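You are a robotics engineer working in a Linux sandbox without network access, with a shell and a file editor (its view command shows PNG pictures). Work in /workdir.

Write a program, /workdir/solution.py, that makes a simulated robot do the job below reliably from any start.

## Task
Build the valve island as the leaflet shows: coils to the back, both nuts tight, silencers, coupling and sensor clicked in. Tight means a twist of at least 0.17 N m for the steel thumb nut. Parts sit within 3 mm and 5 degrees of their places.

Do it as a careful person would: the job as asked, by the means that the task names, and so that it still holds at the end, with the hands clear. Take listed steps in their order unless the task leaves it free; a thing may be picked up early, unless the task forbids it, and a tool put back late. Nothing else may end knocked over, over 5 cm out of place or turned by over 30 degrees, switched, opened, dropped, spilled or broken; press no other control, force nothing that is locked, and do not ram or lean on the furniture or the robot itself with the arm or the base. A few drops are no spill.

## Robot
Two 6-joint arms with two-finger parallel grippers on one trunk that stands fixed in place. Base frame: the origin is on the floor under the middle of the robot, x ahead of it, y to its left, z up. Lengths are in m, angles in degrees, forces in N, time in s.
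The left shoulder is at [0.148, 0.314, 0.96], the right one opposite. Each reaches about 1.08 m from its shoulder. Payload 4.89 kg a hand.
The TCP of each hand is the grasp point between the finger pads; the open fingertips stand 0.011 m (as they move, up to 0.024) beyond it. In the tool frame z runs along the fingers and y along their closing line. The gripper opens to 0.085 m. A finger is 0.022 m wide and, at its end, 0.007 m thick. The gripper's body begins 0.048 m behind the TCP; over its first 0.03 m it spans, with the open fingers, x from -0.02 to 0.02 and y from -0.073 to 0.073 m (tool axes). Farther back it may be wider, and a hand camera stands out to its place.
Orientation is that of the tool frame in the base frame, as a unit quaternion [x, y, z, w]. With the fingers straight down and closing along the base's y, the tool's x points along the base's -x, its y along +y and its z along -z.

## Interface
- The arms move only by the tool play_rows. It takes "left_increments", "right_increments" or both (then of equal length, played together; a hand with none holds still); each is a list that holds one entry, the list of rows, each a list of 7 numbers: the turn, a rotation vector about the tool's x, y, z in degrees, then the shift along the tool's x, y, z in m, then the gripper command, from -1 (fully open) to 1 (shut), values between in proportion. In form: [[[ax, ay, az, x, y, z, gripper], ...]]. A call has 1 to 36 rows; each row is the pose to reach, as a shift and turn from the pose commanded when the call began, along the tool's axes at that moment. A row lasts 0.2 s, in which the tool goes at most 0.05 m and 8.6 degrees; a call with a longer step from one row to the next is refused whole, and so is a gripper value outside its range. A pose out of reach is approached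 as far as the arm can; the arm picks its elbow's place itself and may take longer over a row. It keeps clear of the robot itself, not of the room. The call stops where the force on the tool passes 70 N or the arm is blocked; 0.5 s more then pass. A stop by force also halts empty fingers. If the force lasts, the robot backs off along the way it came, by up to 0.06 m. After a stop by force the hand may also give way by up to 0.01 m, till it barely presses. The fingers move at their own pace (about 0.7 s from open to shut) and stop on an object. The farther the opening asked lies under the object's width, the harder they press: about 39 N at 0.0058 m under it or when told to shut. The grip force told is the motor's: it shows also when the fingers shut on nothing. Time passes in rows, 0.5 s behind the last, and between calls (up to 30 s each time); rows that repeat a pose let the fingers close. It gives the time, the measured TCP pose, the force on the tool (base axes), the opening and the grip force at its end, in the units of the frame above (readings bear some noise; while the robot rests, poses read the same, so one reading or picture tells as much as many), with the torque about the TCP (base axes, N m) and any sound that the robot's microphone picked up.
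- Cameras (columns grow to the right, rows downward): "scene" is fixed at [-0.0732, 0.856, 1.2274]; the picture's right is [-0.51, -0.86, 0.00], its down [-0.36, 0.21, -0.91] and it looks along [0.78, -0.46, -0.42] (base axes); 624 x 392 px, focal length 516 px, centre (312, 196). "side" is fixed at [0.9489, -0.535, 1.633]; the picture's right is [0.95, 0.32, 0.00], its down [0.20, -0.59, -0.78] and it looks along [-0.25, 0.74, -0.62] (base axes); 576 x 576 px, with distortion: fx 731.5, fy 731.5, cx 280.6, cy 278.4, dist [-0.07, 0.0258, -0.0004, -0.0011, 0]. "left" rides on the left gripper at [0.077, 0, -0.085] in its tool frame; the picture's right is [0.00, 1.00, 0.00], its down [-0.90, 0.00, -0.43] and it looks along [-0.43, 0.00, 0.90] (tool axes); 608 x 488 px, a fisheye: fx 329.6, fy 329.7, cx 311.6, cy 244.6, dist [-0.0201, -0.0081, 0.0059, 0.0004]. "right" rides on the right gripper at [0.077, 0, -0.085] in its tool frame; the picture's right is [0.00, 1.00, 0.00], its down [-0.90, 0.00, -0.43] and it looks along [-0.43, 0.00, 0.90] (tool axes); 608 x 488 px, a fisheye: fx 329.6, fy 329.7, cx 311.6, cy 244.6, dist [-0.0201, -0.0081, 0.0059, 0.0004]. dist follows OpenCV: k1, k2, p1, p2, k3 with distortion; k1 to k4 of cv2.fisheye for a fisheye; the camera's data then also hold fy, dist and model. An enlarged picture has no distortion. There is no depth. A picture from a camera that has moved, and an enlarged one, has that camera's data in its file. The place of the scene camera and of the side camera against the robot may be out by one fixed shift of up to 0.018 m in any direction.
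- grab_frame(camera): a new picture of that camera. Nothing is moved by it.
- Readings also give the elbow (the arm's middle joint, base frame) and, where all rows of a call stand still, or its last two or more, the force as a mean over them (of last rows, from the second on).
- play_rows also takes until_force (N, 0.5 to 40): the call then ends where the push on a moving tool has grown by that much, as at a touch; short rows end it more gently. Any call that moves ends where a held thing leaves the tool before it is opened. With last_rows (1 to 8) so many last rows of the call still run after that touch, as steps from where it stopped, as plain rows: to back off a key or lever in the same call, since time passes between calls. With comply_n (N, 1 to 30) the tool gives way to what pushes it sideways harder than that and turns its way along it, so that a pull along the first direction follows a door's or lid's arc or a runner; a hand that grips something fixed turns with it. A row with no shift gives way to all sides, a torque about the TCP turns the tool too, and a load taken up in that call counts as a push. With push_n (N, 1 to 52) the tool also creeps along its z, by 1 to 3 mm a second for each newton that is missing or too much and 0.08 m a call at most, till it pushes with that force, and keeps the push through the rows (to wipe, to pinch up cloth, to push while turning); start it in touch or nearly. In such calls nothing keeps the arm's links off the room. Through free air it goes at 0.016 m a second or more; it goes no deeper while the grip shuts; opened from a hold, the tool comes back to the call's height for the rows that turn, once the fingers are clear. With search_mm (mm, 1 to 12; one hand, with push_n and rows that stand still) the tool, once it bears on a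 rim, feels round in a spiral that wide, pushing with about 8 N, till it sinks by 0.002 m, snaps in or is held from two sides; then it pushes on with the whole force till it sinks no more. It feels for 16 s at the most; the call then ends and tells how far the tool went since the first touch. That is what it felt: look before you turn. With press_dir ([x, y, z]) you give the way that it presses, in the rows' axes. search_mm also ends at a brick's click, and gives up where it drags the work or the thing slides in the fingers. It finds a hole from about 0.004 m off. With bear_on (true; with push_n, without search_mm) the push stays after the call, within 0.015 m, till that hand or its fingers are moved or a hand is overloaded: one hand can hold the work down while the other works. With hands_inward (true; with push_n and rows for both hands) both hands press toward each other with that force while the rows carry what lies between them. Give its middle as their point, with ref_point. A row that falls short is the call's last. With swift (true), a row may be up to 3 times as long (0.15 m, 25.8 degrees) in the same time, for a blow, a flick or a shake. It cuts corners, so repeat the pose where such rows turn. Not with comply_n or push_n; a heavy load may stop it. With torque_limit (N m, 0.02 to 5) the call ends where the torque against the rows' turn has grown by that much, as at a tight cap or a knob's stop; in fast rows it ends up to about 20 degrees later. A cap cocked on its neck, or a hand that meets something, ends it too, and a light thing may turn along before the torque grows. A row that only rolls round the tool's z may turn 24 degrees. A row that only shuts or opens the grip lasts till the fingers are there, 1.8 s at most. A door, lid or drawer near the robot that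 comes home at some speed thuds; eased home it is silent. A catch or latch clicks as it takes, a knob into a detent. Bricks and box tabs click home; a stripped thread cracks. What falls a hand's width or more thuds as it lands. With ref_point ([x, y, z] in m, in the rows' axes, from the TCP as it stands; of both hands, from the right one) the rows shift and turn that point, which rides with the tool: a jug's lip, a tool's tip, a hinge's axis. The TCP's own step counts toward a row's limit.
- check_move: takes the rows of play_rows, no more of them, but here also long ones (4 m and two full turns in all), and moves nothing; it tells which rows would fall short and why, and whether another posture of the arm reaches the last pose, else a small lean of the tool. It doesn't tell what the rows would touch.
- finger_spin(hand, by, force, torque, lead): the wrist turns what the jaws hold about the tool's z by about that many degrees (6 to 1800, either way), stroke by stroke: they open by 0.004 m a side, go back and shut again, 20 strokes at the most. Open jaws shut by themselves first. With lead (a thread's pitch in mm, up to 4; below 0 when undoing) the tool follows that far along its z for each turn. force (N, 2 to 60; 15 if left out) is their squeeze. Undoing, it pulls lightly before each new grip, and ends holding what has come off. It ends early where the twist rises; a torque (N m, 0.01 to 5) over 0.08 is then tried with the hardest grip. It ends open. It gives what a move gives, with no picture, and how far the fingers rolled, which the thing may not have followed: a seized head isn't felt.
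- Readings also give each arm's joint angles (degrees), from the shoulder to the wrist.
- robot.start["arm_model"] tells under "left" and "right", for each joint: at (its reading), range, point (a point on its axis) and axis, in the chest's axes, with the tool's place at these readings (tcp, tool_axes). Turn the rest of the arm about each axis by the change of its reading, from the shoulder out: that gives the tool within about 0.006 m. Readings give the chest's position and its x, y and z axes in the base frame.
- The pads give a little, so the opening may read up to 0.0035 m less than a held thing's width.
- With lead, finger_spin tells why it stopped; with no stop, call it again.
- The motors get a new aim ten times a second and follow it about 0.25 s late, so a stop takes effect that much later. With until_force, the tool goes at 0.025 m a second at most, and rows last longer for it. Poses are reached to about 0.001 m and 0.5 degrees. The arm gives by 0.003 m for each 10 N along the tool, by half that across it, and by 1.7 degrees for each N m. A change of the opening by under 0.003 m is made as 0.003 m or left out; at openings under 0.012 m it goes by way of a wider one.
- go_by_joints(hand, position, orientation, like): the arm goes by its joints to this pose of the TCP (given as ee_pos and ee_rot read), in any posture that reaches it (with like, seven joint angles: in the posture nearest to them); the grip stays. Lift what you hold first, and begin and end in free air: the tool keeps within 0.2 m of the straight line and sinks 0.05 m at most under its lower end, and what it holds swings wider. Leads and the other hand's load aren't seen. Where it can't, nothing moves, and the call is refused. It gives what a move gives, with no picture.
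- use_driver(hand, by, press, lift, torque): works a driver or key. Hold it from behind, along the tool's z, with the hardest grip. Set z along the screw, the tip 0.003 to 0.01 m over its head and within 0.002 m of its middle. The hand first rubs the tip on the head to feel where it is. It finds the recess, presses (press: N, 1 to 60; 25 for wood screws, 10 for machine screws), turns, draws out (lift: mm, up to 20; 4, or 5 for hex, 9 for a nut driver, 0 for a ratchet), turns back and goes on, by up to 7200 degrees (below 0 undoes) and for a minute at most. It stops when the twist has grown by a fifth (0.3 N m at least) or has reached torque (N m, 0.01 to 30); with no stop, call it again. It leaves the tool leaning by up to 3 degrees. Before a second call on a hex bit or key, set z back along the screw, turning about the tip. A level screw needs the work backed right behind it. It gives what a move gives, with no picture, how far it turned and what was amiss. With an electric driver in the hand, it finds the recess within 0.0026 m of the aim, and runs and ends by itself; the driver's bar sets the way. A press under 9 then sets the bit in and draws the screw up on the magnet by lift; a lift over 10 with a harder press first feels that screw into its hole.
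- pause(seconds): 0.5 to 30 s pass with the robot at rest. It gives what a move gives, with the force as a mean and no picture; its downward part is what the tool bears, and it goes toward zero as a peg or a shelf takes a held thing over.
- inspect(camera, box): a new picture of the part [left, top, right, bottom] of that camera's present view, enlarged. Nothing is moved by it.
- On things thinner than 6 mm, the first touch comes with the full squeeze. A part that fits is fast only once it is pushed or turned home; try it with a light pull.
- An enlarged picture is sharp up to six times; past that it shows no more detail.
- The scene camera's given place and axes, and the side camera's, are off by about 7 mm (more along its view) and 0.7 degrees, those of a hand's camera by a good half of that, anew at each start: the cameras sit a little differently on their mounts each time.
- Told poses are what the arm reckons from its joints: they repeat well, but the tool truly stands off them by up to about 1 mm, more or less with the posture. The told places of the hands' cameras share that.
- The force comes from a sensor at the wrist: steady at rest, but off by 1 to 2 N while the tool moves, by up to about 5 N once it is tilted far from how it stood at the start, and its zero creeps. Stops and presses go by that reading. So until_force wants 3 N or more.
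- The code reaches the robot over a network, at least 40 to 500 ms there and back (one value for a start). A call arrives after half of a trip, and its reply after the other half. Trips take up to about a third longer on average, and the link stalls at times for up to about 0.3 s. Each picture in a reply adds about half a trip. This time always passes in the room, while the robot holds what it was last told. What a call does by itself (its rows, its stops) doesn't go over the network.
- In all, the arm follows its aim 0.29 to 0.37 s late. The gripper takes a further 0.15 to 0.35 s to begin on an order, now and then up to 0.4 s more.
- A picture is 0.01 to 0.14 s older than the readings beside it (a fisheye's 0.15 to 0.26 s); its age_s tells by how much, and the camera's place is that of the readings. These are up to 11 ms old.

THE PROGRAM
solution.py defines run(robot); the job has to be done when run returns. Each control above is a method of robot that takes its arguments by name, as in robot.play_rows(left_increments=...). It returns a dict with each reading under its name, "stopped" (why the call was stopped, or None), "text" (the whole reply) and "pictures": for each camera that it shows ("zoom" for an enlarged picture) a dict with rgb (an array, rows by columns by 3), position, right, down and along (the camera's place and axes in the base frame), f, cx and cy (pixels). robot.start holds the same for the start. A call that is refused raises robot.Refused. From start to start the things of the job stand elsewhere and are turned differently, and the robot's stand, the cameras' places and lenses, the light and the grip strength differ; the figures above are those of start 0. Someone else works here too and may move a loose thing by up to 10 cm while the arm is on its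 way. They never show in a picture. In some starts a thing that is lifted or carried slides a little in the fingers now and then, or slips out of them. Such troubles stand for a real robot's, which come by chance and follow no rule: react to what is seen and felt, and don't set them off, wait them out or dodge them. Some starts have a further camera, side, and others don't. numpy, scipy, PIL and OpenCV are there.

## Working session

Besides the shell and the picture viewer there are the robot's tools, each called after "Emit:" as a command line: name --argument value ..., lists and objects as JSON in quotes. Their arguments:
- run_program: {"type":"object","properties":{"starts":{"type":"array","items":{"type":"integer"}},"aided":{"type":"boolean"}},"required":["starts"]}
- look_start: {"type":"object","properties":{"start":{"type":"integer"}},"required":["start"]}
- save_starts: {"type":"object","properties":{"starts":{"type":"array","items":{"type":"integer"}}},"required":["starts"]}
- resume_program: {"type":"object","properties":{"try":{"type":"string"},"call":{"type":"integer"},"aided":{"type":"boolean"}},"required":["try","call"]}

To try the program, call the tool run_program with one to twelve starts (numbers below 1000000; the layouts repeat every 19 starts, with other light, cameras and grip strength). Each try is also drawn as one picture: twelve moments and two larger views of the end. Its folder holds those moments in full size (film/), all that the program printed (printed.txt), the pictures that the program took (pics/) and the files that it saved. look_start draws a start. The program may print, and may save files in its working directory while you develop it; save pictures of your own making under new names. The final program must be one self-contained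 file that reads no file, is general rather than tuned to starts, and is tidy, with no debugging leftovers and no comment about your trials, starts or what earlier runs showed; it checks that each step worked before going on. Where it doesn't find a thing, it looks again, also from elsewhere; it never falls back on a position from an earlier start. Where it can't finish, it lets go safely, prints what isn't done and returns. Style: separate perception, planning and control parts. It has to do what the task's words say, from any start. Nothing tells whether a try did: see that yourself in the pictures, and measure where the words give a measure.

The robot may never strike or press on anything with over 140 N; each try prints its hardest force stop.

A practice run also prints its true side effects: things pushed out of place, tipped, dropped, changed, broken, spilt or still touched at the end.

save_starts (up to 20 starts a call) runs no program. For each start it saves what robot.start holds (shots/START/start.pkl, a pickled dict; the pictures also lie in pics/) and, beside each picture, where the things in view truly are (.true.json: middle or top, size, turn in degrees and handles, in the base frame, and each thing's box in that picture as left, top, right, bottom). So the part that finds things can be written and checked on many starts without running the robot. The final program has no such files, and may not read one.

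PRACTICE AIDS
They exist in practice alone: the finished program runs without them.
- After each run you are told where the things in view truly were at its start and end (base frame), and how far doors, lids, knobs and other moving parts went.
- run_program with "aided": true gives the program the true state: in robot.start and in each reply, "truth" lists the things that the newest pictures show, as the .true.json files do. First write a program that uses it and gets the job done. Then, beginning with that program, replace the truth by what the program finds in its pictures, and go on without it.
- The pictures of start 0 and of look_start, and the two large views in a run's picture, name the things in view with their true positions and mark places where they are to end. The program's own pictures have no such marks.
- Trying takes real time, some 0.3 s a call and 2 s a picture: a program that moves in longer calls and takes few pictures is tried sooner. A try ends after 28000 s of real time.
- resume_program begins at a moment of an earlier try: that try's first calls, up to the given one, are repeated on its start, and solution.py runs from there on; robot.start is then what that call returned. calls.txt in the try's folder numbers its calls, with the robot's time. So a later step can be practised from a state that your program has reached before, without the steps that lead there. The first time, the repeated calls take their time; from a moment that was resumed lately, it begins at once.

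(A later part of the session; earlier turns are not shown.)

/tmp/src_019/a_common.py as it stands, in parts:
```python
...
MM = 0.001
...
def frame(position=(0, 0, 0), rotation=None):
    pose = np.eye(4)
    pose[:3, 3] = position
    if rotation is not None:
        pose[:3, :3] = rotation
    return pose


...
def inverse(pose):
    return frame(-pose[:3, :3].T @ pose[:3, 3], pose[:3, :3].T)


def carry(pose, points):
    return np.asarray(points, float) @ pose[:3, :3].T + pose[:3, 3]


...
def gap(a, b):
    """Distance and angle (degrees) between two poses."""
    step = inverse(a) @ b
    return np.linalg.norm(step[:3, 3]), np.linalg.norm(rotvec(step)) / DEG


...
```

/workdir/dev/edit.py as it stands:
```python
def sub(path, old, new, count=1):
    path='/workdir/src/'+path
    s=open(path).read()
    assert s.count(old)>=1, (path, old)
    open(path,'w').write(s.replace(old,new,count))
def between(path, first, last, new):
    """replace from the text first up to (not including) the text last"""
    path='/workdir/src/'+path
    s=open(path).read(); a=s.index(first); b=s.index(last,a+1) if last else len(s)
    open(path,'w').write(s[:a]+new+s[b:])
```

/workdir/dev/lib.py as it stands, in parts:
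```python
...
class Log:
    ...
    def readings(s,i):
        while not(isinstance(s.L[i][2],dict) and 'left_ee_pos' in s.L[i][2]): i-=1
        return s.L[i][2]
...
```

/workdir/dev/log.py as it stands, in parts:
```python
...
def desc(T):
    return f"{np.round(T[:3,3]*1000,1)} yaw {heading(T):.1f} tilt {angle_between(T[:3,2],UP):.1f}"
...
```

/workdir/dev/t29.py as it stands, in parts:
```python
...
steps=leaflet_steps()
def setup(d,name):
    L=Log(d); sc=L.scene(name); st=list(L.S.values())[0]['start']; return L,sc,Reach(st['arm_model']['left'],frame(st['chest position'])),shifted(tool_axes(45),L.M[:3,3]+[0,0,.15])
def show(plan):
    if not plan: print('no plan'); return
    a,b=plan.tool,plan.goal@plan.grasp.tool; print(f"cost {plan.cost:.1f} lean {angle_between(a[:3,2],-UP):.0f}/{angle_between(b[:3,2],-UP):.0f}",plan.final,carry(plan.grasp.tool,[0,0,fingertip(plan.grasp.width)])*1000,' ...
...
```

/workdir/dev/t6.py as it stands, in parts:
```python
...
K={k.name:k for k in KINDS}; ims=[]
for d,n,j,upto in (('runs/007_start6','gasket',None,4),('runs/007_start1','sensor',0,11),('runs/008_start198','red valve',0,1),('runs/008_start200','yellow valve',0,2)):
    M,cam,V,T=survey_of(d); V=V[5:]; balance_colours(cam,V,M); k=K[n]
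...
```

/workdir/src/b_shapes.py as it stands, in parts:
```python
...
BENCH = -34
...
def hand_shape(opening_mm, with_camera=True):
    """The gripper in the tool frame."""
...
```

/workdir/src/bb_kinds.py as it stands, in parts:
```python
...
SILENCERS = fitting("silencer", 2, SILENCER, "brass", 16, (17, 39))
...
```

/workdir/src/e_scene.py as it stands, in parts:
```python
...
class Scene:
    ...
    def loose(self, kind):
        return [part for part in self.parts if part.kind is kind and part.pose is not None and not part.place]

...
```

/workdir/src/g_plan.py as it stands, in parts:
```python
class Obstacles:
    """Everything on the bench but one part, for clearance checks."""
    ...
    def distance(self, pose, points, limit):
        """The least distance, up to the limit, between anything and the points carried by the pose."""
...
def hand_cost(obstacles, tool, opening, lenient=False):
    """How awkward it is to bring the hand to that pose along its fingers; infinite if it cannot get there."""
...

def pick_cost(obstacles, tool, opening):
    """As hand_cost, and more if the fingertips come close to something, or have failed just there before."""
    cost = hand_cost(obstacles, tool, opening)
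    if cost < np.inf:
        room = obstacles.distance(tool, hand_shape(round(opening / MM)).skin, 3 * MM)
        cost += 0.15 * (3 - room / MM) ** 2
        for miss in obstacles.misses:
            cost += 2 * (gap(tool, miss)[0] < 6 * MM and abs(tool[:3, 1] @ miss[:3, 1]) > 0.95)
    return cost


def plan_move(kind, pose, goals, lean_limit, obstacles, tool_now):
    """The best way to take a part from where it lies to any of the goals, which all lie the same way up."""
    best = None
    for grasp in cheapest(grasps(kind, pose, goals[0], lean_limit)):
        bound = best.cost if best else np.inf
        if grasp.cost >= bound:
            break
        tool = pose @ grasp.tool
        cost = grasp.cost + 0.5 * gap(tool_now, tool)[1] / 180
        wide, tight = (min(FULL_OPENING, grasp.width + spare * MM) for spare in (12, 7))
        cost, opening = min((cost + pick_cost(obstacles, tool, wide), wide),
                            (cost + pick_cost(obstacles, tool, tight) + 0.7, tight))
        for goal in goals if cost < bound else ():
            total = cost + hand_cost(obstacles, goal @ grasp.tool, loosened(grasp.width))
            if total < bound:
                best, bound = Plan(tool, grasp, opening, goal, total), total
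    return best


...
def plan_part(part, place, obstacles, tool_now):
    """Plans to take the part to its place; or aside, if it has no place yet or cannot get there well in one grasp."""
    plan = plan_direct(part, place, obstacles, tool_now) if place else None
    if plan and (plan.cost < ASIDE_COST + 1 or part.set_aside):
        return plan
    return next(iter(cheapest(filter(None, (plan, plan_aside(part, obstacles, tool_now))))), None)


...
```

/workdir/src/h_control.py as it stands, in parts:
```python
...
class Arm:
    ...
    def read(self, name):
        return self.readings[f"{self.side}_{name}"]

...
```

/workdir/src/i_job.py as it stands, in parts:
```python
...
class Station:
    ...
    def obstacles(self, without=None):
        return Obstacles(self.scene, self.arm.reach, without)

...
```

Emit:
run_program --starts '[3802,3803,3804,3805,3807,3809,3814,3817]'

```text
start 3802: the program ran to its end; ended at 1681 s after 573 calls; force stops 0; side effects: none; picture: runs/019_start3802/film.png
truly, at the start (base frame, m): valve gasket middle [0.511, 0.508, 0.724], turned -57.0 degrees; blue valve middle [0.783, 0.267, 0.74], turned 140.0 degrees; valve gasket middle [0.545, 0.437, 0.736], turned -38.0 degrees; red valve middle [0.378, 0.594, 0.74], turned -128.0 degrees; valve gasket middle [0.594, 0.411, 0.736], turned -51.0 degrees; yellow valve middle [0.687, 0.311, 0.74], turned 156.0 degrees; valve gasket middle [0.618, 0.332, 0.724], turned -63.0 degrees; green valve middle [0.444, 0.638, 0.74], turned 167.0 degrees; hold down bar middle [0.731, 0.59, 0.725], turned -40.0 degrees; steel thumb nut middle [0.777, 0.189, 0.728], turned 62.0 degrees; steel thumb nut middle [1.013, 0.51, 0.728], turned 4.0 degrees; exhaust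 silencer middle [0.908, 0.274, 0.741], turned -20.0 degrees; exhaust silencer middle [0.706, 0.386, 0.741], turned 142.0 degrees; supply coupling middle [0.436, 0.786, 0.739], turned 123.0 degrees; pressure sensor middle [0.546, 0.804, 0.742], turned -138.0 degrees; clamp arm middle [0.308, 0.725, 0.727], turned -45.0 degrees
truly, at the end (base frame, m): valve gasket middle [0.733, 0.46, 0.756], turned 135.0 degrees; blue valve middle [0.643, 0.562, 0.778], turned -45.0 degrees; valve gasket middle [0.637, 0.555, 0.756], turned -45.0 degrees; red valve middle [0.675, 0.531, 0.778], turned -45.0 degrees; valve gasket middle [0.669, 0.523, 0.756], turned -45.0 degrees; yellow valve middle [0.707, 0.499, 0.778], turned -45.0 degrees; valve gasket middle [0.701, 0.492, 0.756], turned -45.0 degrees; green valve middle [0.739, 0.466, 0.778], turned -45.0 degrees; hold down bar middle [0.684, 0.507, 0.797], turned -45.0 degrees; steel thumb nut middle [0.608, 0.584, 0.809], turned -145.0 degrees; steel thumb nut middle [0.761, 0.431, 0.81], turned -114.0 degrees; exhaust silencer middle [0.77, 0.391, 0.763], turned 15.0 degrees; exhaust silencer middle [0.801, 0.422, 0.763], turned 134.0 degrees; supply coupling middle [0.568, 0.593, 0.761], turned 76.0 degrees; pressure sensor middle [0.599, 0.624, 0.764], turned -107.0 degrees; leaflet middle [0.827, 0.681, 0.863], turned -44.0 degrees
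red valve: stopped in row 14 (left hand): the held thing left the tool; the commanded pose is now the measured one
left nut: stopped in row 8 (left hand): the held thing left the tool; the commanded pose is now the measured one

start 3803: the program ran to its end; ended at 1407 s after 408 calls; force stops 0; side effects: none; picture: runs/019_start3803/film.png
truly, at the start (base frame, m): valve gasket middle [0.494, 0.533, 0.722], turned -51.0 degrees; blue valve middle [0.874, 0.302, 0.74], turned 121.0 degrees; valve gasket middle [0.529, 0.464, 0.725], turned -48.0 degrees; red valve middle [0.477, 0.627, 0.74], turned -114.0 degrees; valve gasket middle [0.586, 0.431, 0.725], turned -44.0 degrees; yellow valve middle [0.717, 0.292, 0.74], turned 84.0 degrees; valve gasket middle [0.626, 0.368, 0.736], turned -45.0 degrees; green valve middle [0.553, 0.346, 0.74], turned 56.0 degrees; hold down bar middle [0.762, 0.585, 0.725], turned -45.0 degrees; steel thumb nut middle [0.693, 0.389, 0.728], turned -98.0 degrees; steel thumb nut middle [0.623, 0.291, 0.728], turned 76.0 degrees; exhaust silencer middle [0.775, 0.239, 0.741], turned 108.0 degrees; exhaust silencer middle [0.846, 0.203, 0.741], turned 127.0 degrees; supply coupling middle [0.401, 0.527, 0.739], turned -103.0 degrees; pressure sensor middle [0.822, 0.466, 0.742], turned 14.0 degrees; clamp arm middle [0.308, 0.725, 0.727], turned -45.0 degrees
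truly, at the end (base frame, m): valve gasket middle [0.669, 0.524, 0.756], turned -45.0 degrees; blue valve middle [0.644, 0.562, 0.778], turned -45.0 degrees; valve gasket middle [0.636, 0.555, 0.756], turned -45.0 degrees; red valve middle [0.675, 0.53, 0.778], turned -45.0 degrees; valve gasket middle [0.732, 0.46, 0.756], turned -45.0 degrees; yellow valve middle [0.707, 0.499, 0.778], turned -45.0 degrees; valve gasket middle [0.701, 0.492, 0.756], turned -45.0 degrees; green valve middle [0.739, 0.466, 0.778], turned -44.0 degrees; hold down bar middle [0.684, 0.507, 0.797], turned -45.0 degrees; steel thumb nut middle [0.761, 0.431, 0.81], turned 130.0 degrees; steel thumb nut middle [0.608, 0.584, 0.809], turned -101.0 degrees; exhaust silencer middle [0.801, 0.422, 0.763], turned 77.0 degrees; exhaust silencer middle [0.77, 0.391, 0.763], turned -165.0 degrees; supply coupling middle [0.568, 0.593, 0.761], turned -171.0 degrees; pressure sensor middle [0.599, 0.624, 0.764], turned 77.0 degrees; leaflet middle [0.802, 0.704, 0.863], turned -43.0 degrees

start 3804: the program ran to its end; ended at 1578 s after 464 calls; force stops 0; side effects: none; picture: runs/019_start3804/film.png
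truly, at the start (base frame, m): valve gasket middle [0.447, 0.437, 0.725], turned -47.0 degrees; blue valve middle [0.716, 0.245, 0.74], turned -80.0 degrees; valve gasket middle [0.482, 0.369, 0.736], turned -52.0 degrees; red valve middle [0.38, 0.579, 0.74], turned -67.0 degrees; valve gasket middle [0.524, 0.338, 0.736], turned -49.0 degrees; yellow valve middle [0.634, 0.157, 0.74], turned 47.0 degrees; valve gasket middle [0.557, 0.253, 0.722], turned -58.0 degrees; green valve middle [0.359, 0.681, 0.74], turned -27.0 degrees; hold down bar middle [0.706, 0.518, 0.725], turned -46.0 degrees; steel thumb nut middle [0.816, 0.221, 0.728], turned 123.0 degrees; steel thumb nut middle [0.639, 0.519, 0.728], turned 88.0 degrees; exhaust silencer middle [0.59, 0.532, 0.749], turned 50.0 degrees; exhaust silencer middle [0.619, 0.322, 0.741], turned 128.0 degrees; supply coupling middle [0.395, 0.462, 0.739], turned -104.0 degrees; pressure sensor middle [0.427, 0.51, 0.742], turned 56.0 degrees; piston sensor middle [0.285, 0.808, 0.756], turned -45.0 degrees
truly, at the end (base frame, m): valve gasket middle [0.662, 0.39, 0.756], turned -45.0 degrees; blue valve middle [0.573, 0.491, 0.778], turned -45.0 degrees; valve gasket middle [0.598, 0.453, 0.756], turned -45.0 degrees; red valve middle [0.605, 0.46, 0.778], turned -45.0 degrees; valve gasket middle [0.566, 0.485, 0.756], turned -45.0 degrees; yellow valve middle [0.636, 0.428, 0.778], turned -45.0 degrees; valve gasket middle [0.63, 0.421, 0.756], turned -45.0 degrees; green valve middle [0.669, 0.396, 0.778], turned -45.0 degrees; hold down bar middle [0.614, 0.438, 0.797], turned -45.0 degrees; steel thumb nut middle [0.537, 0.513, 0.81], turned 157.0 degrees; steel thumb nut middle [0.69, 0.361, 0.81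], turned 20.0 degrees; exhaust silencer middle [0.699, 0.32, 0.763], turned -106.0 degrees; exhaust silencer middle [0.73, 0.351, 0.763], turned 135.0 degrees; supply coupling middle [0.497, 0.523, 0.761], turned 141.0 degrees; pressure sensor middle [0.528, 0.554, 0.764], turned 134.0 degrees; leaflet middle [0.79, 0.58, 0.863], turned -44.0 degrees
making room: the silencer slipped out of the fingers
coupling: the fingers did not close on the coupling as planned

start 3805: the program ran to its end; ended at 1832 s after 737 calls; force stops 0; side effects: vi nut1 on the floor; picture: runs/019_start3805/film.png
truly, at the start (base frame, m): valve gasket middle [0.453, 0.441, 0.724], turned -48.0 degrees; blue valve middle [0.717, 0.143, 0.74], turned 112.0 degrees; valve gasket middle [0.482, 0.371, 0.736], turned -45.0 degrees; red valve middle [0.346, 0.565, 0.74], turned -50.0 degrees; valve gasket middle [0.521, 0.333, 0.736], turned -39.0 degrees; yellow valve middle [0.628, 0.323, 0.74], turned 44.0 degrees; valve gasket middle [0.576, 0.28, 0.724], turned -40.0 degrees; green valve middle [0.391, 0.474, 0.74], turned -82.0 degrees; hold down bar middle [0.707, 0.485, 0.725], turned 142.0 degrees; steel thumb nut middle [0.873, 0.46, 0.728], turned 65.0 degrees; steel thumb nut middle [0.741, 0.243, 0.728], turned -112.0 degrees; exhaust silencer middle [0.759, 0.341, 0.741], turned 85.0 degrees; exhaust silencer middle [0.832, 0.191, 0.741], turned 172.0 degrees; supply coupling middle [0.447, 0.548, 0.739], turned 146.0 degrees; pressure sensor middle [0.516, 0.598, 0.742], turned 32.0 degrees; leaflet middle [0.717, 0.656, 0.863], turned -44.0 degrees
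truly, at the end (base frame, m): valve gasket middle [0.629, 0.421, 0.756], turned -45.0 degrees; blue valve middle [0.572, 0.492, 0.778], turned -45.0 degrees; valve gasket middle [0.598, 0.454, 0.756], turned -45.0 degrees; red valve middle [0.605, 0.46, 0.778], turned -46.0 degrees; valve gasket middle [0.566, 0.485, 0.756], turned -45.0 degrees; yellow valve middle [0.636, 0.427, 0.778], turned -45.0 degrees; valve gasket middle [0.661, 0.389, 0.756], turned -45.0 degrees; green valve middle [0.668, 0.396, 0.778], turned -45.0 degrees; hold down bar middle [0.614, 0.438, 0.797], turned 135.0 degrees; steel thumb nut middle [0.537, 0.513, 0.813], turned 15.0 degrees; steel thumb nut middle [0.307, 0.06, 0.008], turned 163.0 degrees; exhaust silencer middle [0.699, 0.32, 0.763], turned 76.0 degrees; exhaust silencer middle [0.73, 0.352, 0.763], turned 136.0 degrees; supply coupling middle [0.497, 0.523, 0.761], turned 141.0 degrees; pressure sensor middle [0.528, 0.554, 0.764], turned 136.0 degrees; leaflet middle [0.717, 0.656, 0.863], turned -44.0 degrees
front silencer: the silencer is caught on something
left nut: the fingers did not close on the thumb nut as planned
left nut: stopped in row 12 (left hand): the held thing left the tool; the commanded pose is now the measured one
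right nut: no loose thumb nut was found
right nut: no loose thumb nut was found
right nut: no loose thumb nut was found
right nut: no loose thumb nut was found
right nut: no loose thumb nut was found
Stopped: the right nut could not be built in.
Not done: right nut, tightening the nuts

start 3807: the program ran to its end; ended at 1302 s after 438 calls; force stops 0; side effects: none; picture: runs/019_start3807/film.png
truly, at the start (base frame, m): valve gasket middle [0.44, 0.443, 0.724], turned -37.0 degrees; blue valve middle [0.953, 0.379, 0.74], turned 105.0 degrees; valve gasket middle [0.489, 0.379, 0.736], turned -40.0 degrees; red valve middle [0.414, 0.51, 0.74], turned 91.0 degrees; valve gasket middle [0.519, 0.334, 0.736], turned -45.0 degrees; yellow valve middle [0.743, 0.198, 0.74], turned 143.0 degrees; valve gasket middle [0.608, 0.292, 0.722], turned -44.0 degrees; green valve middle [0.398, 0.622, 0.74], turned 145.0 degrees; hold down bar middle [0.697, 0.482, 0.725], turned -47.0 degrees; steel thumb nut middle [0.83, 0.22, 0.728], turned 55.0 degrees; steel thumb nut middle [0.635, 0.24, 0.728], turned 141.0 degrees; exhaust silencer middle [0.606, 0.514, 0.749], turned -167.0 degrees; exhaust silencer middle [0.633, 0.177, 0.741], turned -10.0 degrees; supply coupling middle [0.521, 0.589, 0.739], turned 143.0 degrees; pressure sensor middle [0.55, 0.412, 0.742], turned -138.0 degrees; leaflet middle [0.733, 0.63, 0.863], turned -43.0 degrees
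truly, at the end (base frame, m): valve gasket middle [0.662, 0.389, 0.756], turned -45.0 degrees; blue valve middle [0.572, 0.491, 0.778], turned -45.0 degrees; valve gasket middle [0.598, 0.453, 0.756], turned -45.0 degrees; red valve middle [0.605, 0.46, 0.778], turned -45.0 degrees; valve gasket middle [0.566, 0.485, 0.756], turned -45.0 degrees; yellow valve middle [0.636, 0.428, 0.778], turned -45.0 degrees; valve gasket middle [0.63, 0.421, 0.756], turned -45.0 degrees; green valve middle [0.669, 0.396, 0.778], turned -45.0 degrees; hold down bar middle [0.614, 0.437, 0.797], turned -45.0 degrees; steel thumb nut middle [0.537, 0.513, 0.81], turned 92.0 degrees; steel thumb nut middle [0.69, 0.361, 0.81], turned -138.0 degrees; exhaust silencer middle [0.699, 0.32, 0.763], turned -104.0 degrees; exhaust silencer middle [0.73, 0.352, 0.763], turned 75.0 degrees; supply coupling middle [0.497, 0.523, 0.761], turned 76.0 degrees; pressure sensor middle [0.528, 0.554, 0.764], turned -131.0 degrees; leaflet middle [0.733, 0.63, 0.863], turned -43.0 degrees

start 3809: the program ran to its end; ended at 1256 s after 416 calls; force stops 0; side effects: none; picture: runs/019_start3809/film.png
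truly, at the start (base frame, m): valve gasket middle [0.507, 0.453, 0.732], turned -38.0 degrees; blue valve middle [1.03, 0.423, 0.74], turned 134.0 degrees; valve gasket middle [0.575, 0.463, 0.732], turned -44.0 degrees; red valve middle [0.48, 0.59, 0.74], turned 111.0 degrees; valve gasket middle [0.585, 0.399, 0.736], turned -51.0 degrees; yellow valve middle [0.809, 0.326, 0.74], turned -38.0 degrees; valve gasket middle [0.63, 0.374, 0.736], turned -28.0 degrees; green valve middle [0.424, 0.736, 0.74], turned -9.0 degrees; hold down bar middle [0.762, 0.586, 0.725], turned -45.0 degrees; steel thumb nut middle [0.819, 0.219, 0.728], turned -9.0 degrees; steel thumb nut middle [0.892, 0.278, 0.728], turned -118.0 degrees; exhaust silencer middle [0.697, 0.307, 0.741], turned 89.0 degrees; exhaust silencer middle [0.946, 0.326, 0.741], turned 64.0 degrees; supply coupling middle [0.753, 0.521, 0.747], turned -49.0 degrees; pressure sensor middle [0.524, 0.682, 0.742], turned 179.0 degrees; clamp arm middle [0.308, 0.725, 0.727], turned -45.0 degrees
truly, at the end (base frame, m): valve gasket middle [0.732, 0.46, 0.756], turned -45.0 degrees; blue valve middle [0.643, 0.563, 0.778], turned -45.0 degrees; valve gasket middle [0.668, 0.523, 0.756], turned -45.0 degrees; red valve middle [0.675, 0.531, 0.778], turned -45.0 degrees; valve gasket middle [0.7, 0.492, 0.756], turned -45.0 degrees; yellow valve middle [0.707, 0.499, 0.778], turned -45.0 degrees; valve gasket middle [0.637, 0.556, 0.756], turned -45.0 degrees; green valve middle [0.739, 0.466, 0.778], turned -46.0 degrees; hold down bar middle [0.684, 0.508, 0.797], turned -45.0 degrees; steel thumb nut middle [0.608, 0.584, 0.81], turned 15.0 degrees; steel thumb nut middle [0.761, 0.431, 0.81], turned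 -17.0 degrees; exhaust silencer middle [0.77, 0.391, 0.763], turned 71.0 degrees; exhaust silencer middle [0.801, 0.422, 0.763], turned 14.0 degrees; supply coupling middle [0.568, 0.593, 0.761], turned -39.0 degrees; pressure sensor middle [0.599, 0.624, 0.764], turned -108.0 degrees; leaflet middle [0.874, 0.627, 0.863], turned -47.0 degrees

start 3814: the program ran to its end; ended at 1352 s after 444 calls; force stops 0; side effects: none; picture: runs/019_start3814/film.png
truly, at the start (base frame, m): valve gasket middle [0.468, 0.509, 0.722], turned -56.0 degrees; blue valve middle [0.858, 0.209, 0.74], turned -20.0 degrees; valve gasket middle [0.547, 0.437, 0.736], turned -36.0 degrees; red valve middle [0.381, 0.563, 0.74], turned -50.0 degrees; valve gasket middle [0.591, 0.405, 0.736], turned -42.0 degrees; yellow valve middle [0.79, 0.276, 0.74], turned 127.0 degrees; valve gasket middle [0.625, 0.366, 0.736], turned -45.0 degrees; green valve middle [0.451, 0.757, 0.74], turned -39.0 degrees; hold down bar middle [0.729, 0.561, 0.725], turned 136.0 degrees; steel thumb nut middle [0.697, 0.371, 0.728], turned -108.0 degrees; steel thumb nut middle [0.585, 0.313, 0.728], turned 157.0 degrees; exhaust silencer middle [0.677, 0.288, 0.741], turned -137.0 degrees; exhaust silencer middle [0.637, 0.301, 0.741], turned 71.0 degrees; supply coupling middle [0.501, 0.613, 0.739], turned 35.0 degrees; pressure sensor middle [0.559, 0.661, 0.742], turned -115.0 degrees; leaflet middle [0.773, 0.67, 0.863], turned -46.0 degrees
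truly, at the end (base frame, m): valve gasket middle [0.669, 0.523, 0.756], turned -45.0 degrees; blue valve middle [0.643, 0.562, 0.778], turned -45.0 degrees; valve gasket middle [0.637, 0.555, 0.756], turned -45.0 degrees; red valve middle [0.675, 0.53, 0.778], turned -45.0 degrees; valve gasket middle [0.732, 0.46, 0.756], turned -45.0 degrees; yellow valve middle [0.707, 0.498, 0.778], turned -45.0 degrees; valve gasket middle [0.7, 0.492, 0.756], turned -45.0 degrees; green valve middle [0.739, 0.466, 0.778], turned -45.0 degrees; hold down bar middle [0.683, 0.508, 0.797], turned 135.0 degrees; steel thumb nut middle [0.761, 0.431, 0.81], turned 44.0 degrees; steel thumb nut middle [0.608, 0.584, 0.809], turned 56.0 degrees; exhaust silencer middle [0.77, 0.391, 0.763], turned -165.0 degrees; exhaust silencer middle [0.801, 0.422, 0.763], turned 18.0 degrees; supply coupling middle [0.568, 0.593, 0.761], turned 9.0 degrees; pressure sensor middle [0.599, 0.624, 0.764], turned -44.0 degrees; leaflet middle [0.789, 0.686, 0.863], turned -47.0 degrees

start 3817: the program ran to its end; ended at 1329 s after 436 calls; force stops 0; side effects: none; picture: runs/019_start3817/film.png
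truly, at the start (base frame, m): valve gasket middle [0.495, 0.457, 0.733], turned -44.0 degrees; blue valve middle [0.809, 0.228, 0.74], turned -76.0 degrees; valve gasket middle [0.554, 0.441, 0.736], turned -44.0 degrees; red valve middle [0.455, 0.637, 0.74], turned 98.0 degrees; valve gasket middle [0.682, 0.354, 0.722], turned -45.0 degrees; yellow valve middle [1.022, 0.398, 0.74], turned -25.0 degrees; valve gasket middle [0.629, 0.369, 0.736], turned -49.0 degrees; green valve middle [0.476, 0.533, 0.74], turned 103.0 degrees; hold down bar middle [0.717, 0.603, 0.725], turned -48.0 degrees; steel thumb nut middle [0.888, 0.294, 0.728], turned 22.0 degrees; steel thumb nut middle [1.034, 0.511, 0.728], turned 115.0 degrees; exhaust silencer middle [0.64, 0.435, 0.741], turned -45.0 degrees; exhaust silencer middle [0.71, 0.301, 0.741], turned -127.0 degrees; supply coupling middle [0.671, 0.866, 0.739], turned 25.0 degrees; pressure sensor middle [0.519, 0.666, 0.742], turned -47.0 degrees; clamp arm middle [0.308, 0.725, 0.727], turned -45.0 degrees
truly, at the end (base frame, m): valve gasket middle [0.637, 0.556, 0.756], turned -45.0 degrees; blue valve middle [0.644, 0.563, 0.778], turned -45.0 degrees; valve gasket middle [0.669, 0.524, 0.756], turned -45.0 degrees; red valve middle [0.676, 0.531, 0.778], turned -45.0 degrees; valve gasket middle [0.732, 0.46, 0.756], turned -45.0 degrees; yellow valve middle [0.708, 0.499, 0.778], turned -44.0 degrees; valve gasket middle [0.701, 0.491, 0.756], turned -45.0 degrees; green valve middle [0.739, 0.467, 0.778], turned -44.0 degrees; hold down bar middle [0.685, 0.508, 0.797], turned -45.0 degrees; steel thumb nut middle [0.608, 0.584, 0.81], turned 105.0 degrees; steel thumb nut middle [0.761, 0.431, 0.809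], turned 164.0 degrees; exhaust silencer middle [0.77, 0.391, 0.763], turned 16.0 degrees; exhaust silencer middle [0.801, 0.422, 0.763], turned -44.0 degrees; supply coupling middle [0.568, 0.593, 0.761], turned 72.0 degrees; pressure sensor middle [0.599, 0.624, 0.764], turned -44.0 degrees; leaflet middle [0.835, 0.676, 0.863], turned -43.0 degrees
```

```bash
cd /workdir; awk '/== front silencer/,/== sensor/' runs/019_start3805/dbg.txt | cut -c1-220; awk '/== left nut/,0' runs/019_start3805/dbg.txt | head -40 | cut -c1-220
```

```text
== front silencer  call 237 t 524 cpu 122 rss 291
close silencer 0.99 s0.99 c0.98 [759.9 340.3 719.7] yaw -64.7 tilt 0.0 moved [0.12 0.03 0.99] 
plan cost 1.7 w16 lean 10 [-2.21 -2.21 45.75] True
shut 16.1 33.2 [3.9, 8.6, 0.5] [-0.31  3.62 -0.07]
   #245 play_rows {'until_force': 12} -> r 3: TOUCH; the commanded pose now lies on the row's line, as far alon {}
TROUBLE the silencer is caught on something 
search silencer False 0.68 [172.4  39.4 -34.8] yaw -2.8 tilt 0.0
close silencer 1.00 s1.00 c0.98 [763.9 342.3 719.6] yaw -47.2 tilt 0.1 moved [ 0.37 -0.06  0.58] 
plan cost 0.4 w16 lean 0 [ 0.   0.  46.2] True
shut 15.6 32.5 [0.7, 0.5, 0.9] [ 0.03 -0.07 -0.09]
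   still 0.80 slid 0.80
in hand 0.80 s0.80 c0.87 [-0.25  0.1  -0.14] [-0.42 -0.65  0.02]  base s1.00 seen 0.08
   #270 play_rows {'until_force': 6} -> r 14: TOUCH; the commanded pose now lies on the row's line, as far alo {}
down [ 0.02 -0.15  0.8 ] [0.2, 0.0, 0.7]
   #274 play_rows {'until_force': 4} -> r 11: TOUCH; the commanded pose now lies on the row's line, as far alo {}
top [ 0.21 -0.36  1.24]
   #275 play_rows {'push_n': 32} ->  {'heard': 'snap'}
pressed [ 0.31 -0.26 -0.06] [-7.8, -1.8, 31.6]
placed 0.91 [ 0.49  0.6  -0.41] [-0.25  0.11 -0.  ] 
== sensor  call 280 t 613 cpu 130 rss 291
== left nut  call 351 t 754 cpu 143 rss 291
close thumb nut 0.93 s0.93 c1.00 [741.9 242.7 719. ] yaw -51.1 tilt 0.1 moved [ 0.77 -0.11 -0.47] 
plan cost 0.5 w24 lean 0 [ 0.    0.   27.86] True
shut 0.0 23.6 [0.2, 0.1, 0.6] [-0.5   0.25  0.03]
TROUBLE the fingers did not close on the thumb nut as planned 
search thumb nut False 0.76 [ 169.3 -126.1  -34.7] yaw 0.1 tilt 0.0
close thumb nut 0.96 s0.96 c1.00 [644.1 228.2 719.5] yaw -45.6 tilt 0.0 moved [0.11 0.38 0.38] 
plan cost 0.6 w24 lean 0 [ 0.    0.   27.86] True
shut 24.0 33.0 [-0.1, 0.0, 0.5] [ 0.11 -0.58  0.48]
   #378 play_rows {} -> r 12: the held thing left the tool; the commanded pose is now the meas {'heard': 'thud'}
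TROUBLE stopped in row 12 (left hand): the held thing left the tool; the commanded pose is now the measured one 
   #379 play_rows {} ->  {'heard': 'thud, thud'}
close thumb nut 0.90 s0.90 c1.00 [873.6 459.9 719.4] yaw -25.5 tilt 0.2 moved [-0.27  0.65  0.31] 
plan cost 7.0 w24 lean 20 [ 3.08 -5.33 26.91] False
shut 24.8 33.0 [1.0, -0.8, 1.0] [-0.54  0.04 -0.32]
   still 0.71 slid 0.73
in hand 0.71 s0.80 c0.65 [ 0.83 -0.18 -0.59] [ 0.12 -0.2  -0.18]  base s0.00 seen 0.00
   #401 play_rows {'until_force': 4} -> r 9: TOUCH; the commanded pose now lies on the row's line, as far alon {}
close thumb nut 0.94 s0.94 c1.00 [727.4 210.4 719.5] yaw -135.2 tilt 0.2 moved [ 0.64  0.12 -0.5 ] 
plan cost 0.5 w24 lean 0 [ 0.    0.   27.86] True
shut 24.0 32.3 [-0.3, -0.3, 1.0] [-0.31 -0.46  0.12]
   still 0.96 slid 0.96
in hand 0.96 s0.96 c0.94 [ 0.06 -0.15  0.06] [ 0.04 -0.55  0.03]  base s1.00 seen 0.27
   #418 play_rows {'until_force': 6} -> r 12: TOUCH; the commanded pose now lies on the row's line, as far alo {}
down [ 0.46 -0.43  5.97] [0.3, 0.0, 1.0]
   #419 finger_spin {'hand': 'left', 'by': 1080.0, 'torque': 0.25, 'lead': 1.0} ->  {'fingers rolled': 1020.0, 'strokes': 7}
placed 0.94 [0.57 0.23 2.7 ] [ 0.27 -0.82  0.04] 
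== right nut  call 423 t 972 cpu 163 rss 291
search thumb nut True 0.17 [346.1 290.7 -35.7] yaw 0.8 tilt 0.0
search thumb nut False 0.04 [-397.9  -72.4  -36.8] yaw 2.5 tilt 0.0
search thumb nut True 0.40 [-50.8 -47.5   8. ] yaw -178.4 tilt 80.9
close thumb nut 0.19 s0.21 c0.70 [545.  440.8 764.7] yaw 136.8 tilt 82.8 moved [0.43 1.51 2.83] 
close thumb nut 0.02 s0.15 c0.05 [261.  705.5 735.3] yaw 119.9 tilt 46.1 moved [  2.95   5.79 -21.01] 
close thumb nut 0.35 s0.35 c0.76 [575.4 452.7 773.5] yaw -48.6 tilt 22.0 moved [ 1.96 -0.17  2.53] 
search thumb nut False 0.28 [124.7   4.8  21.7] yaw 0.2 tilt 0.0
search thumb nut True 0.36 [106.6  -6.2  42.9] yaw 177.9 tilt 97.4
close thumb nut 0.23 s0.36 c0.46 [706.1 363.9 801.3] yaw 133.9 tilt 87.5 moved [21.36  7.11  4.57] 
close thumb nut 0.20 s0.20 c0.99 [595.2 419.8 759.4] yaw -45.1 tilt 0.0 moved [-0.74 -0.24  1.7 ] 
close thumb nut 0.12 s0.12 c0.97 [702.2 353.4 775.2] yaw -46.7 tilt 0.0 moved [-3.11  1.61 -0.34] 
TROUBLE no loose thumb nut was found 
```

```bash
cd /workdir && grep -B7 -A7 TROUBLE runs/019_start3802/dbg.txt | cut -c1-200; echo ======; grep -B6 -A6 TROUBLE runs/019_start3804/dbg.txt | cut -c1-200
```

```text
down [ 0.78 -0.07  0.08] [-0.7, 0.3, 4.6]
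placed 0.77 [ 0.16 -0.71 -0.63] [-1.18  0.26 -0.47] 
== red valve  call 153 t 346 cpu 94 rss 291
close red valve 0.81 s0.81 c0.98 [370.  600.5 720. ] yaw -128.6 tilt 0.3 moved [ 0.38  0.11 -0.74] 
plan cost 0.5 w21 lean 10 [ 0.    4.32 41.48] True
shut 22.0 37.5 [0.5, -0.4, 0.3] [-0.01 -0.33 -0.45]
   #163 play_rows {} -> r 14: the held thing left the tool; the commanded pose is now the meas {}
TROUBLE stopped in row 14 (left hand): the held thing left the tool; the commanded pose is now the measured one 
search red valve False 0.04 [-235.5  290.8  -29.8] yaw 107.0 tilt 0.0
search red valve True 0.05 [-241.2  240.1    8.1] yaw -164.5 tilt 172.4
search red valve False 0.19 [-133.6  -50.3  -20.6] yaw -90.4 tilt 8.4
search red valve True 0.26 [-128.9  -57.4   26.3] yaw 89.2 tilt 171.4
close red valve 0.80 s0.81 c0.74 [546.9 513.  758. ] yaw 49.2 tilt 173.9 moved [ -5.47 -46.2  -22.62] 
close red valve 0.92 s0.92 c0.99 [546.5 512.9 757.5] yaw 49.0 tilt 174.6 moved [-0.37 -0.1  -0.54] 
plan cost 16.5 w80 lean 41 [-6.84  9.3  11.35] False
--
down [ 0.08  0.01 -0.72] [1.9, -0.2, 2.9]
placed 0.90 [-0.14  0.14 -1.4 ] [-0.45 -0.22 -0.06] 
== left nut  call 453 t 1038 cpu 245 rss 345
close thumb nut 0.93 s0.93 c1.00 [777.5 190.  720.5] yaw -28.3 tilt 0.1 moved [0.84 0.48 1.46] 
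plan cost 0.5 w24 lean 0 [ 0.    0.   27.86] True
shut 24.8 38.1 [0.8, 0.0, 0.1] [-0.57  0.35  0.11]
   #463 play_rows {} -> r 8: the held thing left the tool; the commanded pose is now the measu {'heard': 'thud'}
TROUBLE stopped in row 8 (left hand): the held thing left the tool; the commanded pose is now the measured one 
search thumb nut False 0.72 [139.4 -99.9 -35.1] yaw -4.8 tilt 0.0
close thumb nut 0.91 s0.91 c1.00 [711.9 339.9 719.8] yaw -59.8 tilt 0.0 moved [-0.02  0.53  0.52] 
plan cost 0.6 w24 lean 0 [ 0.    0.   27.86] True
shut 24.8 37.7 [0.9, 0.6, 0.1] [-0.18 -0.32 -0.35]
   still 0.94 slid 0.96
in hand 0.94 s0.94 c0.99 [0.02 0.25 0.14] [ 0.09 -0.55  0.05]  base s1.00 seen 0.22
   #486 play_rows {'until_force': 6} -> r 13: TOUCH; the commanded pose now lies on the row's line, as far alo {}
======
in hand 0.68 s0.68 c0.95 [ 0.07 -0.13 -1.1 ] [ 0.39 -0.31 -0.15]  base s0.00 seen 0.00
   #130 play_rows {'until_force': 4} -> r 7: TOUCH; the commanded pose now lies on the row's line, as far alon {}
close silencer 0.97 s0.97 c1.00 [589.3 532.2 727.4] yaw -39.5 tilt 0.1 moved [-0.23  0.68  0.11] 
plan cost 8.1 w16 lean 0 [ 0.   0.  52.2] False
shut 16.1 31.4 [0.7, 0.8, 0.4] [-0.25  0.03  0.29]
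   #140 play_rows {'until_force': 12} -> r 6: the held thing left the tool; the commanded pose is now the measu {}
TROUBLE the silencer slipped out of the fingers 
search silencer False 0.75 [-83.5  50.5 -26.7] yaw 3.6 tilt 0.1
close silencer 0.97 s0.97 c0.99 [590.3 532.6 727.4] yaw -42.4 tilt 0.0 moved [-0.22  0.32  0.41] 
plan cost 8.1 w16 lean 0 [ 0.   0.  52.2] False
shut 15.6 30.2 [0.8, 0.5, 0.4] [ 0.48 -0.08  0.02]
   still 0.73 slid 0.84
in hand 0.84 s0.84 c0.93 [-0.45 -0.24  2.54] [ 0.41  1.31 -0.01]  base s0.00 seen 0.00
--
pressed [ 0.55  0.34 -0.24] [-5.3, -2.9, 30.5]
placed 0.89 [ 0.23  0.35 -0.27] [-0.65 -0.39  0.  ] 
== coupling  call 320 t 857 cpu 197 rss 291
close coupling 0.90 s0.90 c1.00 [394.3 463.1 720. ] yaw -74.0 tilt 0.0 moved [0.54 0.02 1.11] 
plan cost 0.4 w19 lean 0 [ 0.    0.   45.11] True
shut 0.0 22.0 [0.4, 0.8, 0.5] [-0.5  -0.05 -0.06]
TROUBLE the fingers did not close on the coupling as planned 
recheck hold-down bar 0.95 seen 2.1 (np.float64(0.0033227670014304646), np.float64(0.10719908240446452))
search coupling False 0.77 [-230.5 -200.1  -34.5] yaw -0.1 tilt 0.0
close coupling 0.96 s0.96 c1.00 [308.9 459.  720.3] yaw -77.0 tilt 0.0 moved [-0.4  -0.58  1.06] 
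plan cost 0.8 w19 lean 10 [ 1.96  1.96 44.73] True
shut 18.0 30.5 [0.1, 0.5, 0.4] [-0.21 -0.36  0.05]
   still 0.83 slid 0.82
```

```bash
cd /workdir && cat > dev/t35.py <<'E'
exec(open('/workdir/dev/lib.py').read())
for d in sorted(glob.glob('runs/01[2-49]_start*')+glob.glob('runs/02*_start*')):
    try: L=Log(d)
    except Exception as e: continue
    for i,(n,k,r) in enumerate(L.L):
        if isinstance(r,dict) and 'left the tool' in (r.get('stopped') or ''):
            name=[s for s in L.S if L.S[s]['call']<i][-1]
            p=lambda j:(carry(inverse(L.M),L.readings(j)['left_ee_pos'])/MM-[0,0,BENCH]).round()
            print(d,name,i,r['stopped'][8:20],'of',len(k['left_increments'][0]),'from',p(i-1),'at',p(i),r.get('heard'))
E
python3 dev/t35.py
```

```text
runs/012_start1009 blue valve 137 in row 6 (le of 31 from [239. -87. 112.] at [183. -72. 115.] None
runs/012_start1016 blue valve 141 in row 19 (l of 19 from [-294.   52.  197.] at [-380.   58.  129.] thud
runs/014_start1009 sensor 271 in row 4 (le of 6 from [-308.  111.   68.] at [-308.  111.  115.] None
runs/014_start1011 left nut 362 in row 6 (le of 6 from [297.  -9.  28.] at [297.  -8.  49.] None
runs/014_start1022 gasket 4 113 in row 9 (le of 28 from [-118. -168.   96.] at [ -62. -116.  100.] None
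runs/019_start3802 red valve 163 in row 14 (l of 27 from [-283. -157.  111.] at [-110.  -49.  151.] None
runs/019_start3802 left nut 463 in row 8 (le of 14 from [ 291. -159.   98.] at [ 54. -64. 138.] thud
runs/019_start3804 gasket 4 140 in row 6 (le of 6 from [-85.  50.  60.] at [-84.  50.  80.] None
runs/019_start3805 left nut 378 in row 12 (l of 20 from [ 170. -126.   97.] at [ -2. -48. 141.] thud
```

View /workdir/runs/019_start3805/film.png

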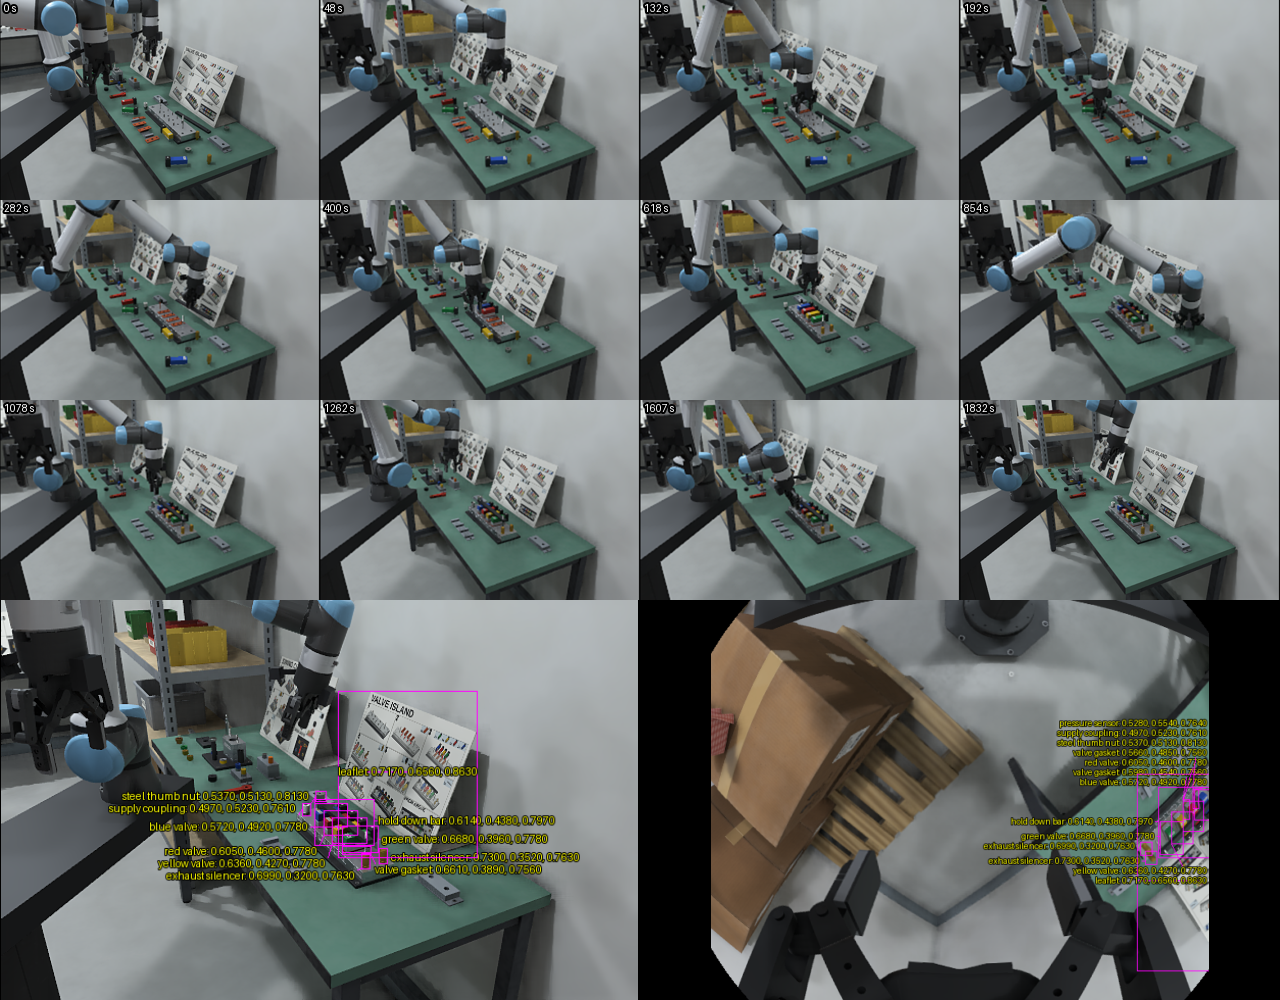

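```bash
cd /workdir && python3 - <<'E'
exec(open('dev/edit.py').read())
between('g_plan.py','def pick_cost(','def plan_move(','''def pick_cost(obstacles, tool, opening, width):
    """As hand_cost, and more if the fingers come close to something as they shut, or have failed just there before."""
    cost = hand_cost(obstacles, tool, opening)
    if cost < np.inf:
        room = min(obstacles.distance(tool, hand_shape(round(span / MM)).skin, 3 * MM) for span in (opening, width))
        cost += 0.15 * (3 - room / MM) ** 2 + 3 * (room < -0.3 * MM)
        for miss in obstacles.misses:
            cost += 2 * (gap(tool, miss)[0] < 6 * MM and abs(tool[:3, 1] @ miss[:3, 1]) > 0.95)
    return cost


''')
sub('g_plan.py','pick_cost(obstacles, tool, wide)','pick_cost(obstacles, tool, wide, grasp.width)')
sub('g_plan.py','pick_cost(obstacles, tool, tight)','pick_cost(obstacles, tool, tight, grasp.width)')
E
cat > dev/t36.py <<'E'
exec(open('/workdir/dev/t29.py').read().split('if __name__')[0])
L,sc,reach,now=setup('runs/019_start3805','front silencer'); part=sc.loose(SILENCERS)[0]; now=frame(L.readings(243)['left_ee_pos'],Rotation.from_quat(L.readings(243)['left_ee_rot']).as_matrix())
print(desc(inverse(L.M)@part.pose)); ob=Obstacles(sc,reach,part)
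print([ob.distance(now,hand_shape(w).skin,5*MM)*1000 for w in (28,22,16)])
show(plan_part(part,steps[9],ob,now))
E
python3 dev/t36.py; A=($(cat dev/all.txt | sed 's#runs/008_start198##')); (OMP_NUM_THREADS=1 OPENBLAS_NUM_THREADS=1 python3 dev/plan.py ${A[@]:0:9} > /tmp/pl_c.txt 2>&1 &  OMP_NUM_THREADS=1 OPENBLAS_NUM_THREADS=1 python3 dev/plan.py ${A[@]:9} > /tmp/pl_d.txt 2>&1; wait); diff <(cat /tmp/pl_a.txt /tmp/pl_b.txt | sed 's/ *[0-9.]*s cost/ cost/') <(cat /tmp/pl_c.txt /tmp/pl_d.txt| sed 's/ *[0-9.]*s cost/ cost/') | cut -c1-150
```

```text
[171.23  35.25 -35.14] yaw 1.97 tilt 0.04
[np.float64(3.77923449298076), np.float64(1.1040202076871704), np.float64(-1.375895516143505)]
cost 3.6 lean 0/0 True [ 0.  0. 22.] goal [142.5 -22.  -11.8] yaw 90.00 tilt 0.00
6c6
<    *silencer cost 8.2/2.0 w16 o28 lean 0/0 cant -0 tip [ 0.  0. 28.] ASIDE [ 140. -140.  -34.]-45
---
>    *silencer cost 8.4/2.0 w16 o28 lean 0/0 cant -0 tip [ 0.  0. 28.] ASIDE [ 140. -140.  -34.]-45
7a8
>    gasket 1 cost 2.6/2.2 w22 o34 lean 20/20 cant 2 tip [0. 5. 5.] 
14a16
>    gasket 1 cost 2.7/1.8 w62 o74 lean 12/0 cant -0 tip [0. 0. 1.] 
18c20
<    gasket 1 cost 3.0/1.6 w62 o74 lean 1/0 cant -0 tip [0. 0. 1.] 
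---
>    gasket 1 cost 3.8/3.7 w22 o34 lean 10/10 cant -1 tip [ 0. 20.  3.] 
21a24
>    *silencer cost 10.0/0.8 w16 o28 lean 10/10 cant -0 tip [ 1. -0. 23.] ASIDE [240.  20. -34.]45
27c30
<    *silencer cost 8.1/2.0 w16 o28 lean 0/0 cant -0 tip [ 0.  0. 28.] ASIDE [240.  20. -34.]-45
---
>    *silencer cost 8.3/2.0 w16 o28 lean 0/0 cant -0 tip [ 0.  0. 28.] ASIDE [240.  20. -34.]-45
28a32
>    gasket 2 cost 3.6/1.7 w62 o74 lean 9/0 cant -2 tip [0. 0. 1.] 
39c43
<    left nut cost 15.1/7.2 w24 o36 lean 40/40 cant -0 tip [ 1. -4.  9.] ASIDE [240. -80. -34.]-45
---
>    left nut cost 15.4/7.8 w24 o36 lean 45/45 cant 0 tip [ 0. -1. 11.] ASIDE [240. -80. -34.]180
42c46
<     hold-down bar NO PLAN 21.820221662521362
---
>     hold-down bar NO PLAN 25.5468327999115
44c48
<    gasket 4 cost 4.8/4.4 w62 o74 lean 38/0 cant -5 tip [4. 0. 1.] 
---
>    gasket 4 cost 4.9/4.4 w62 o74 lean 28/10 cant -5 tip [0. 0. 3.] 
46a51
>    gasket 4 cost 2.6/2.1 w22 o34 lean 19/20 cant 1 tip [0. 5. 4.] 
```

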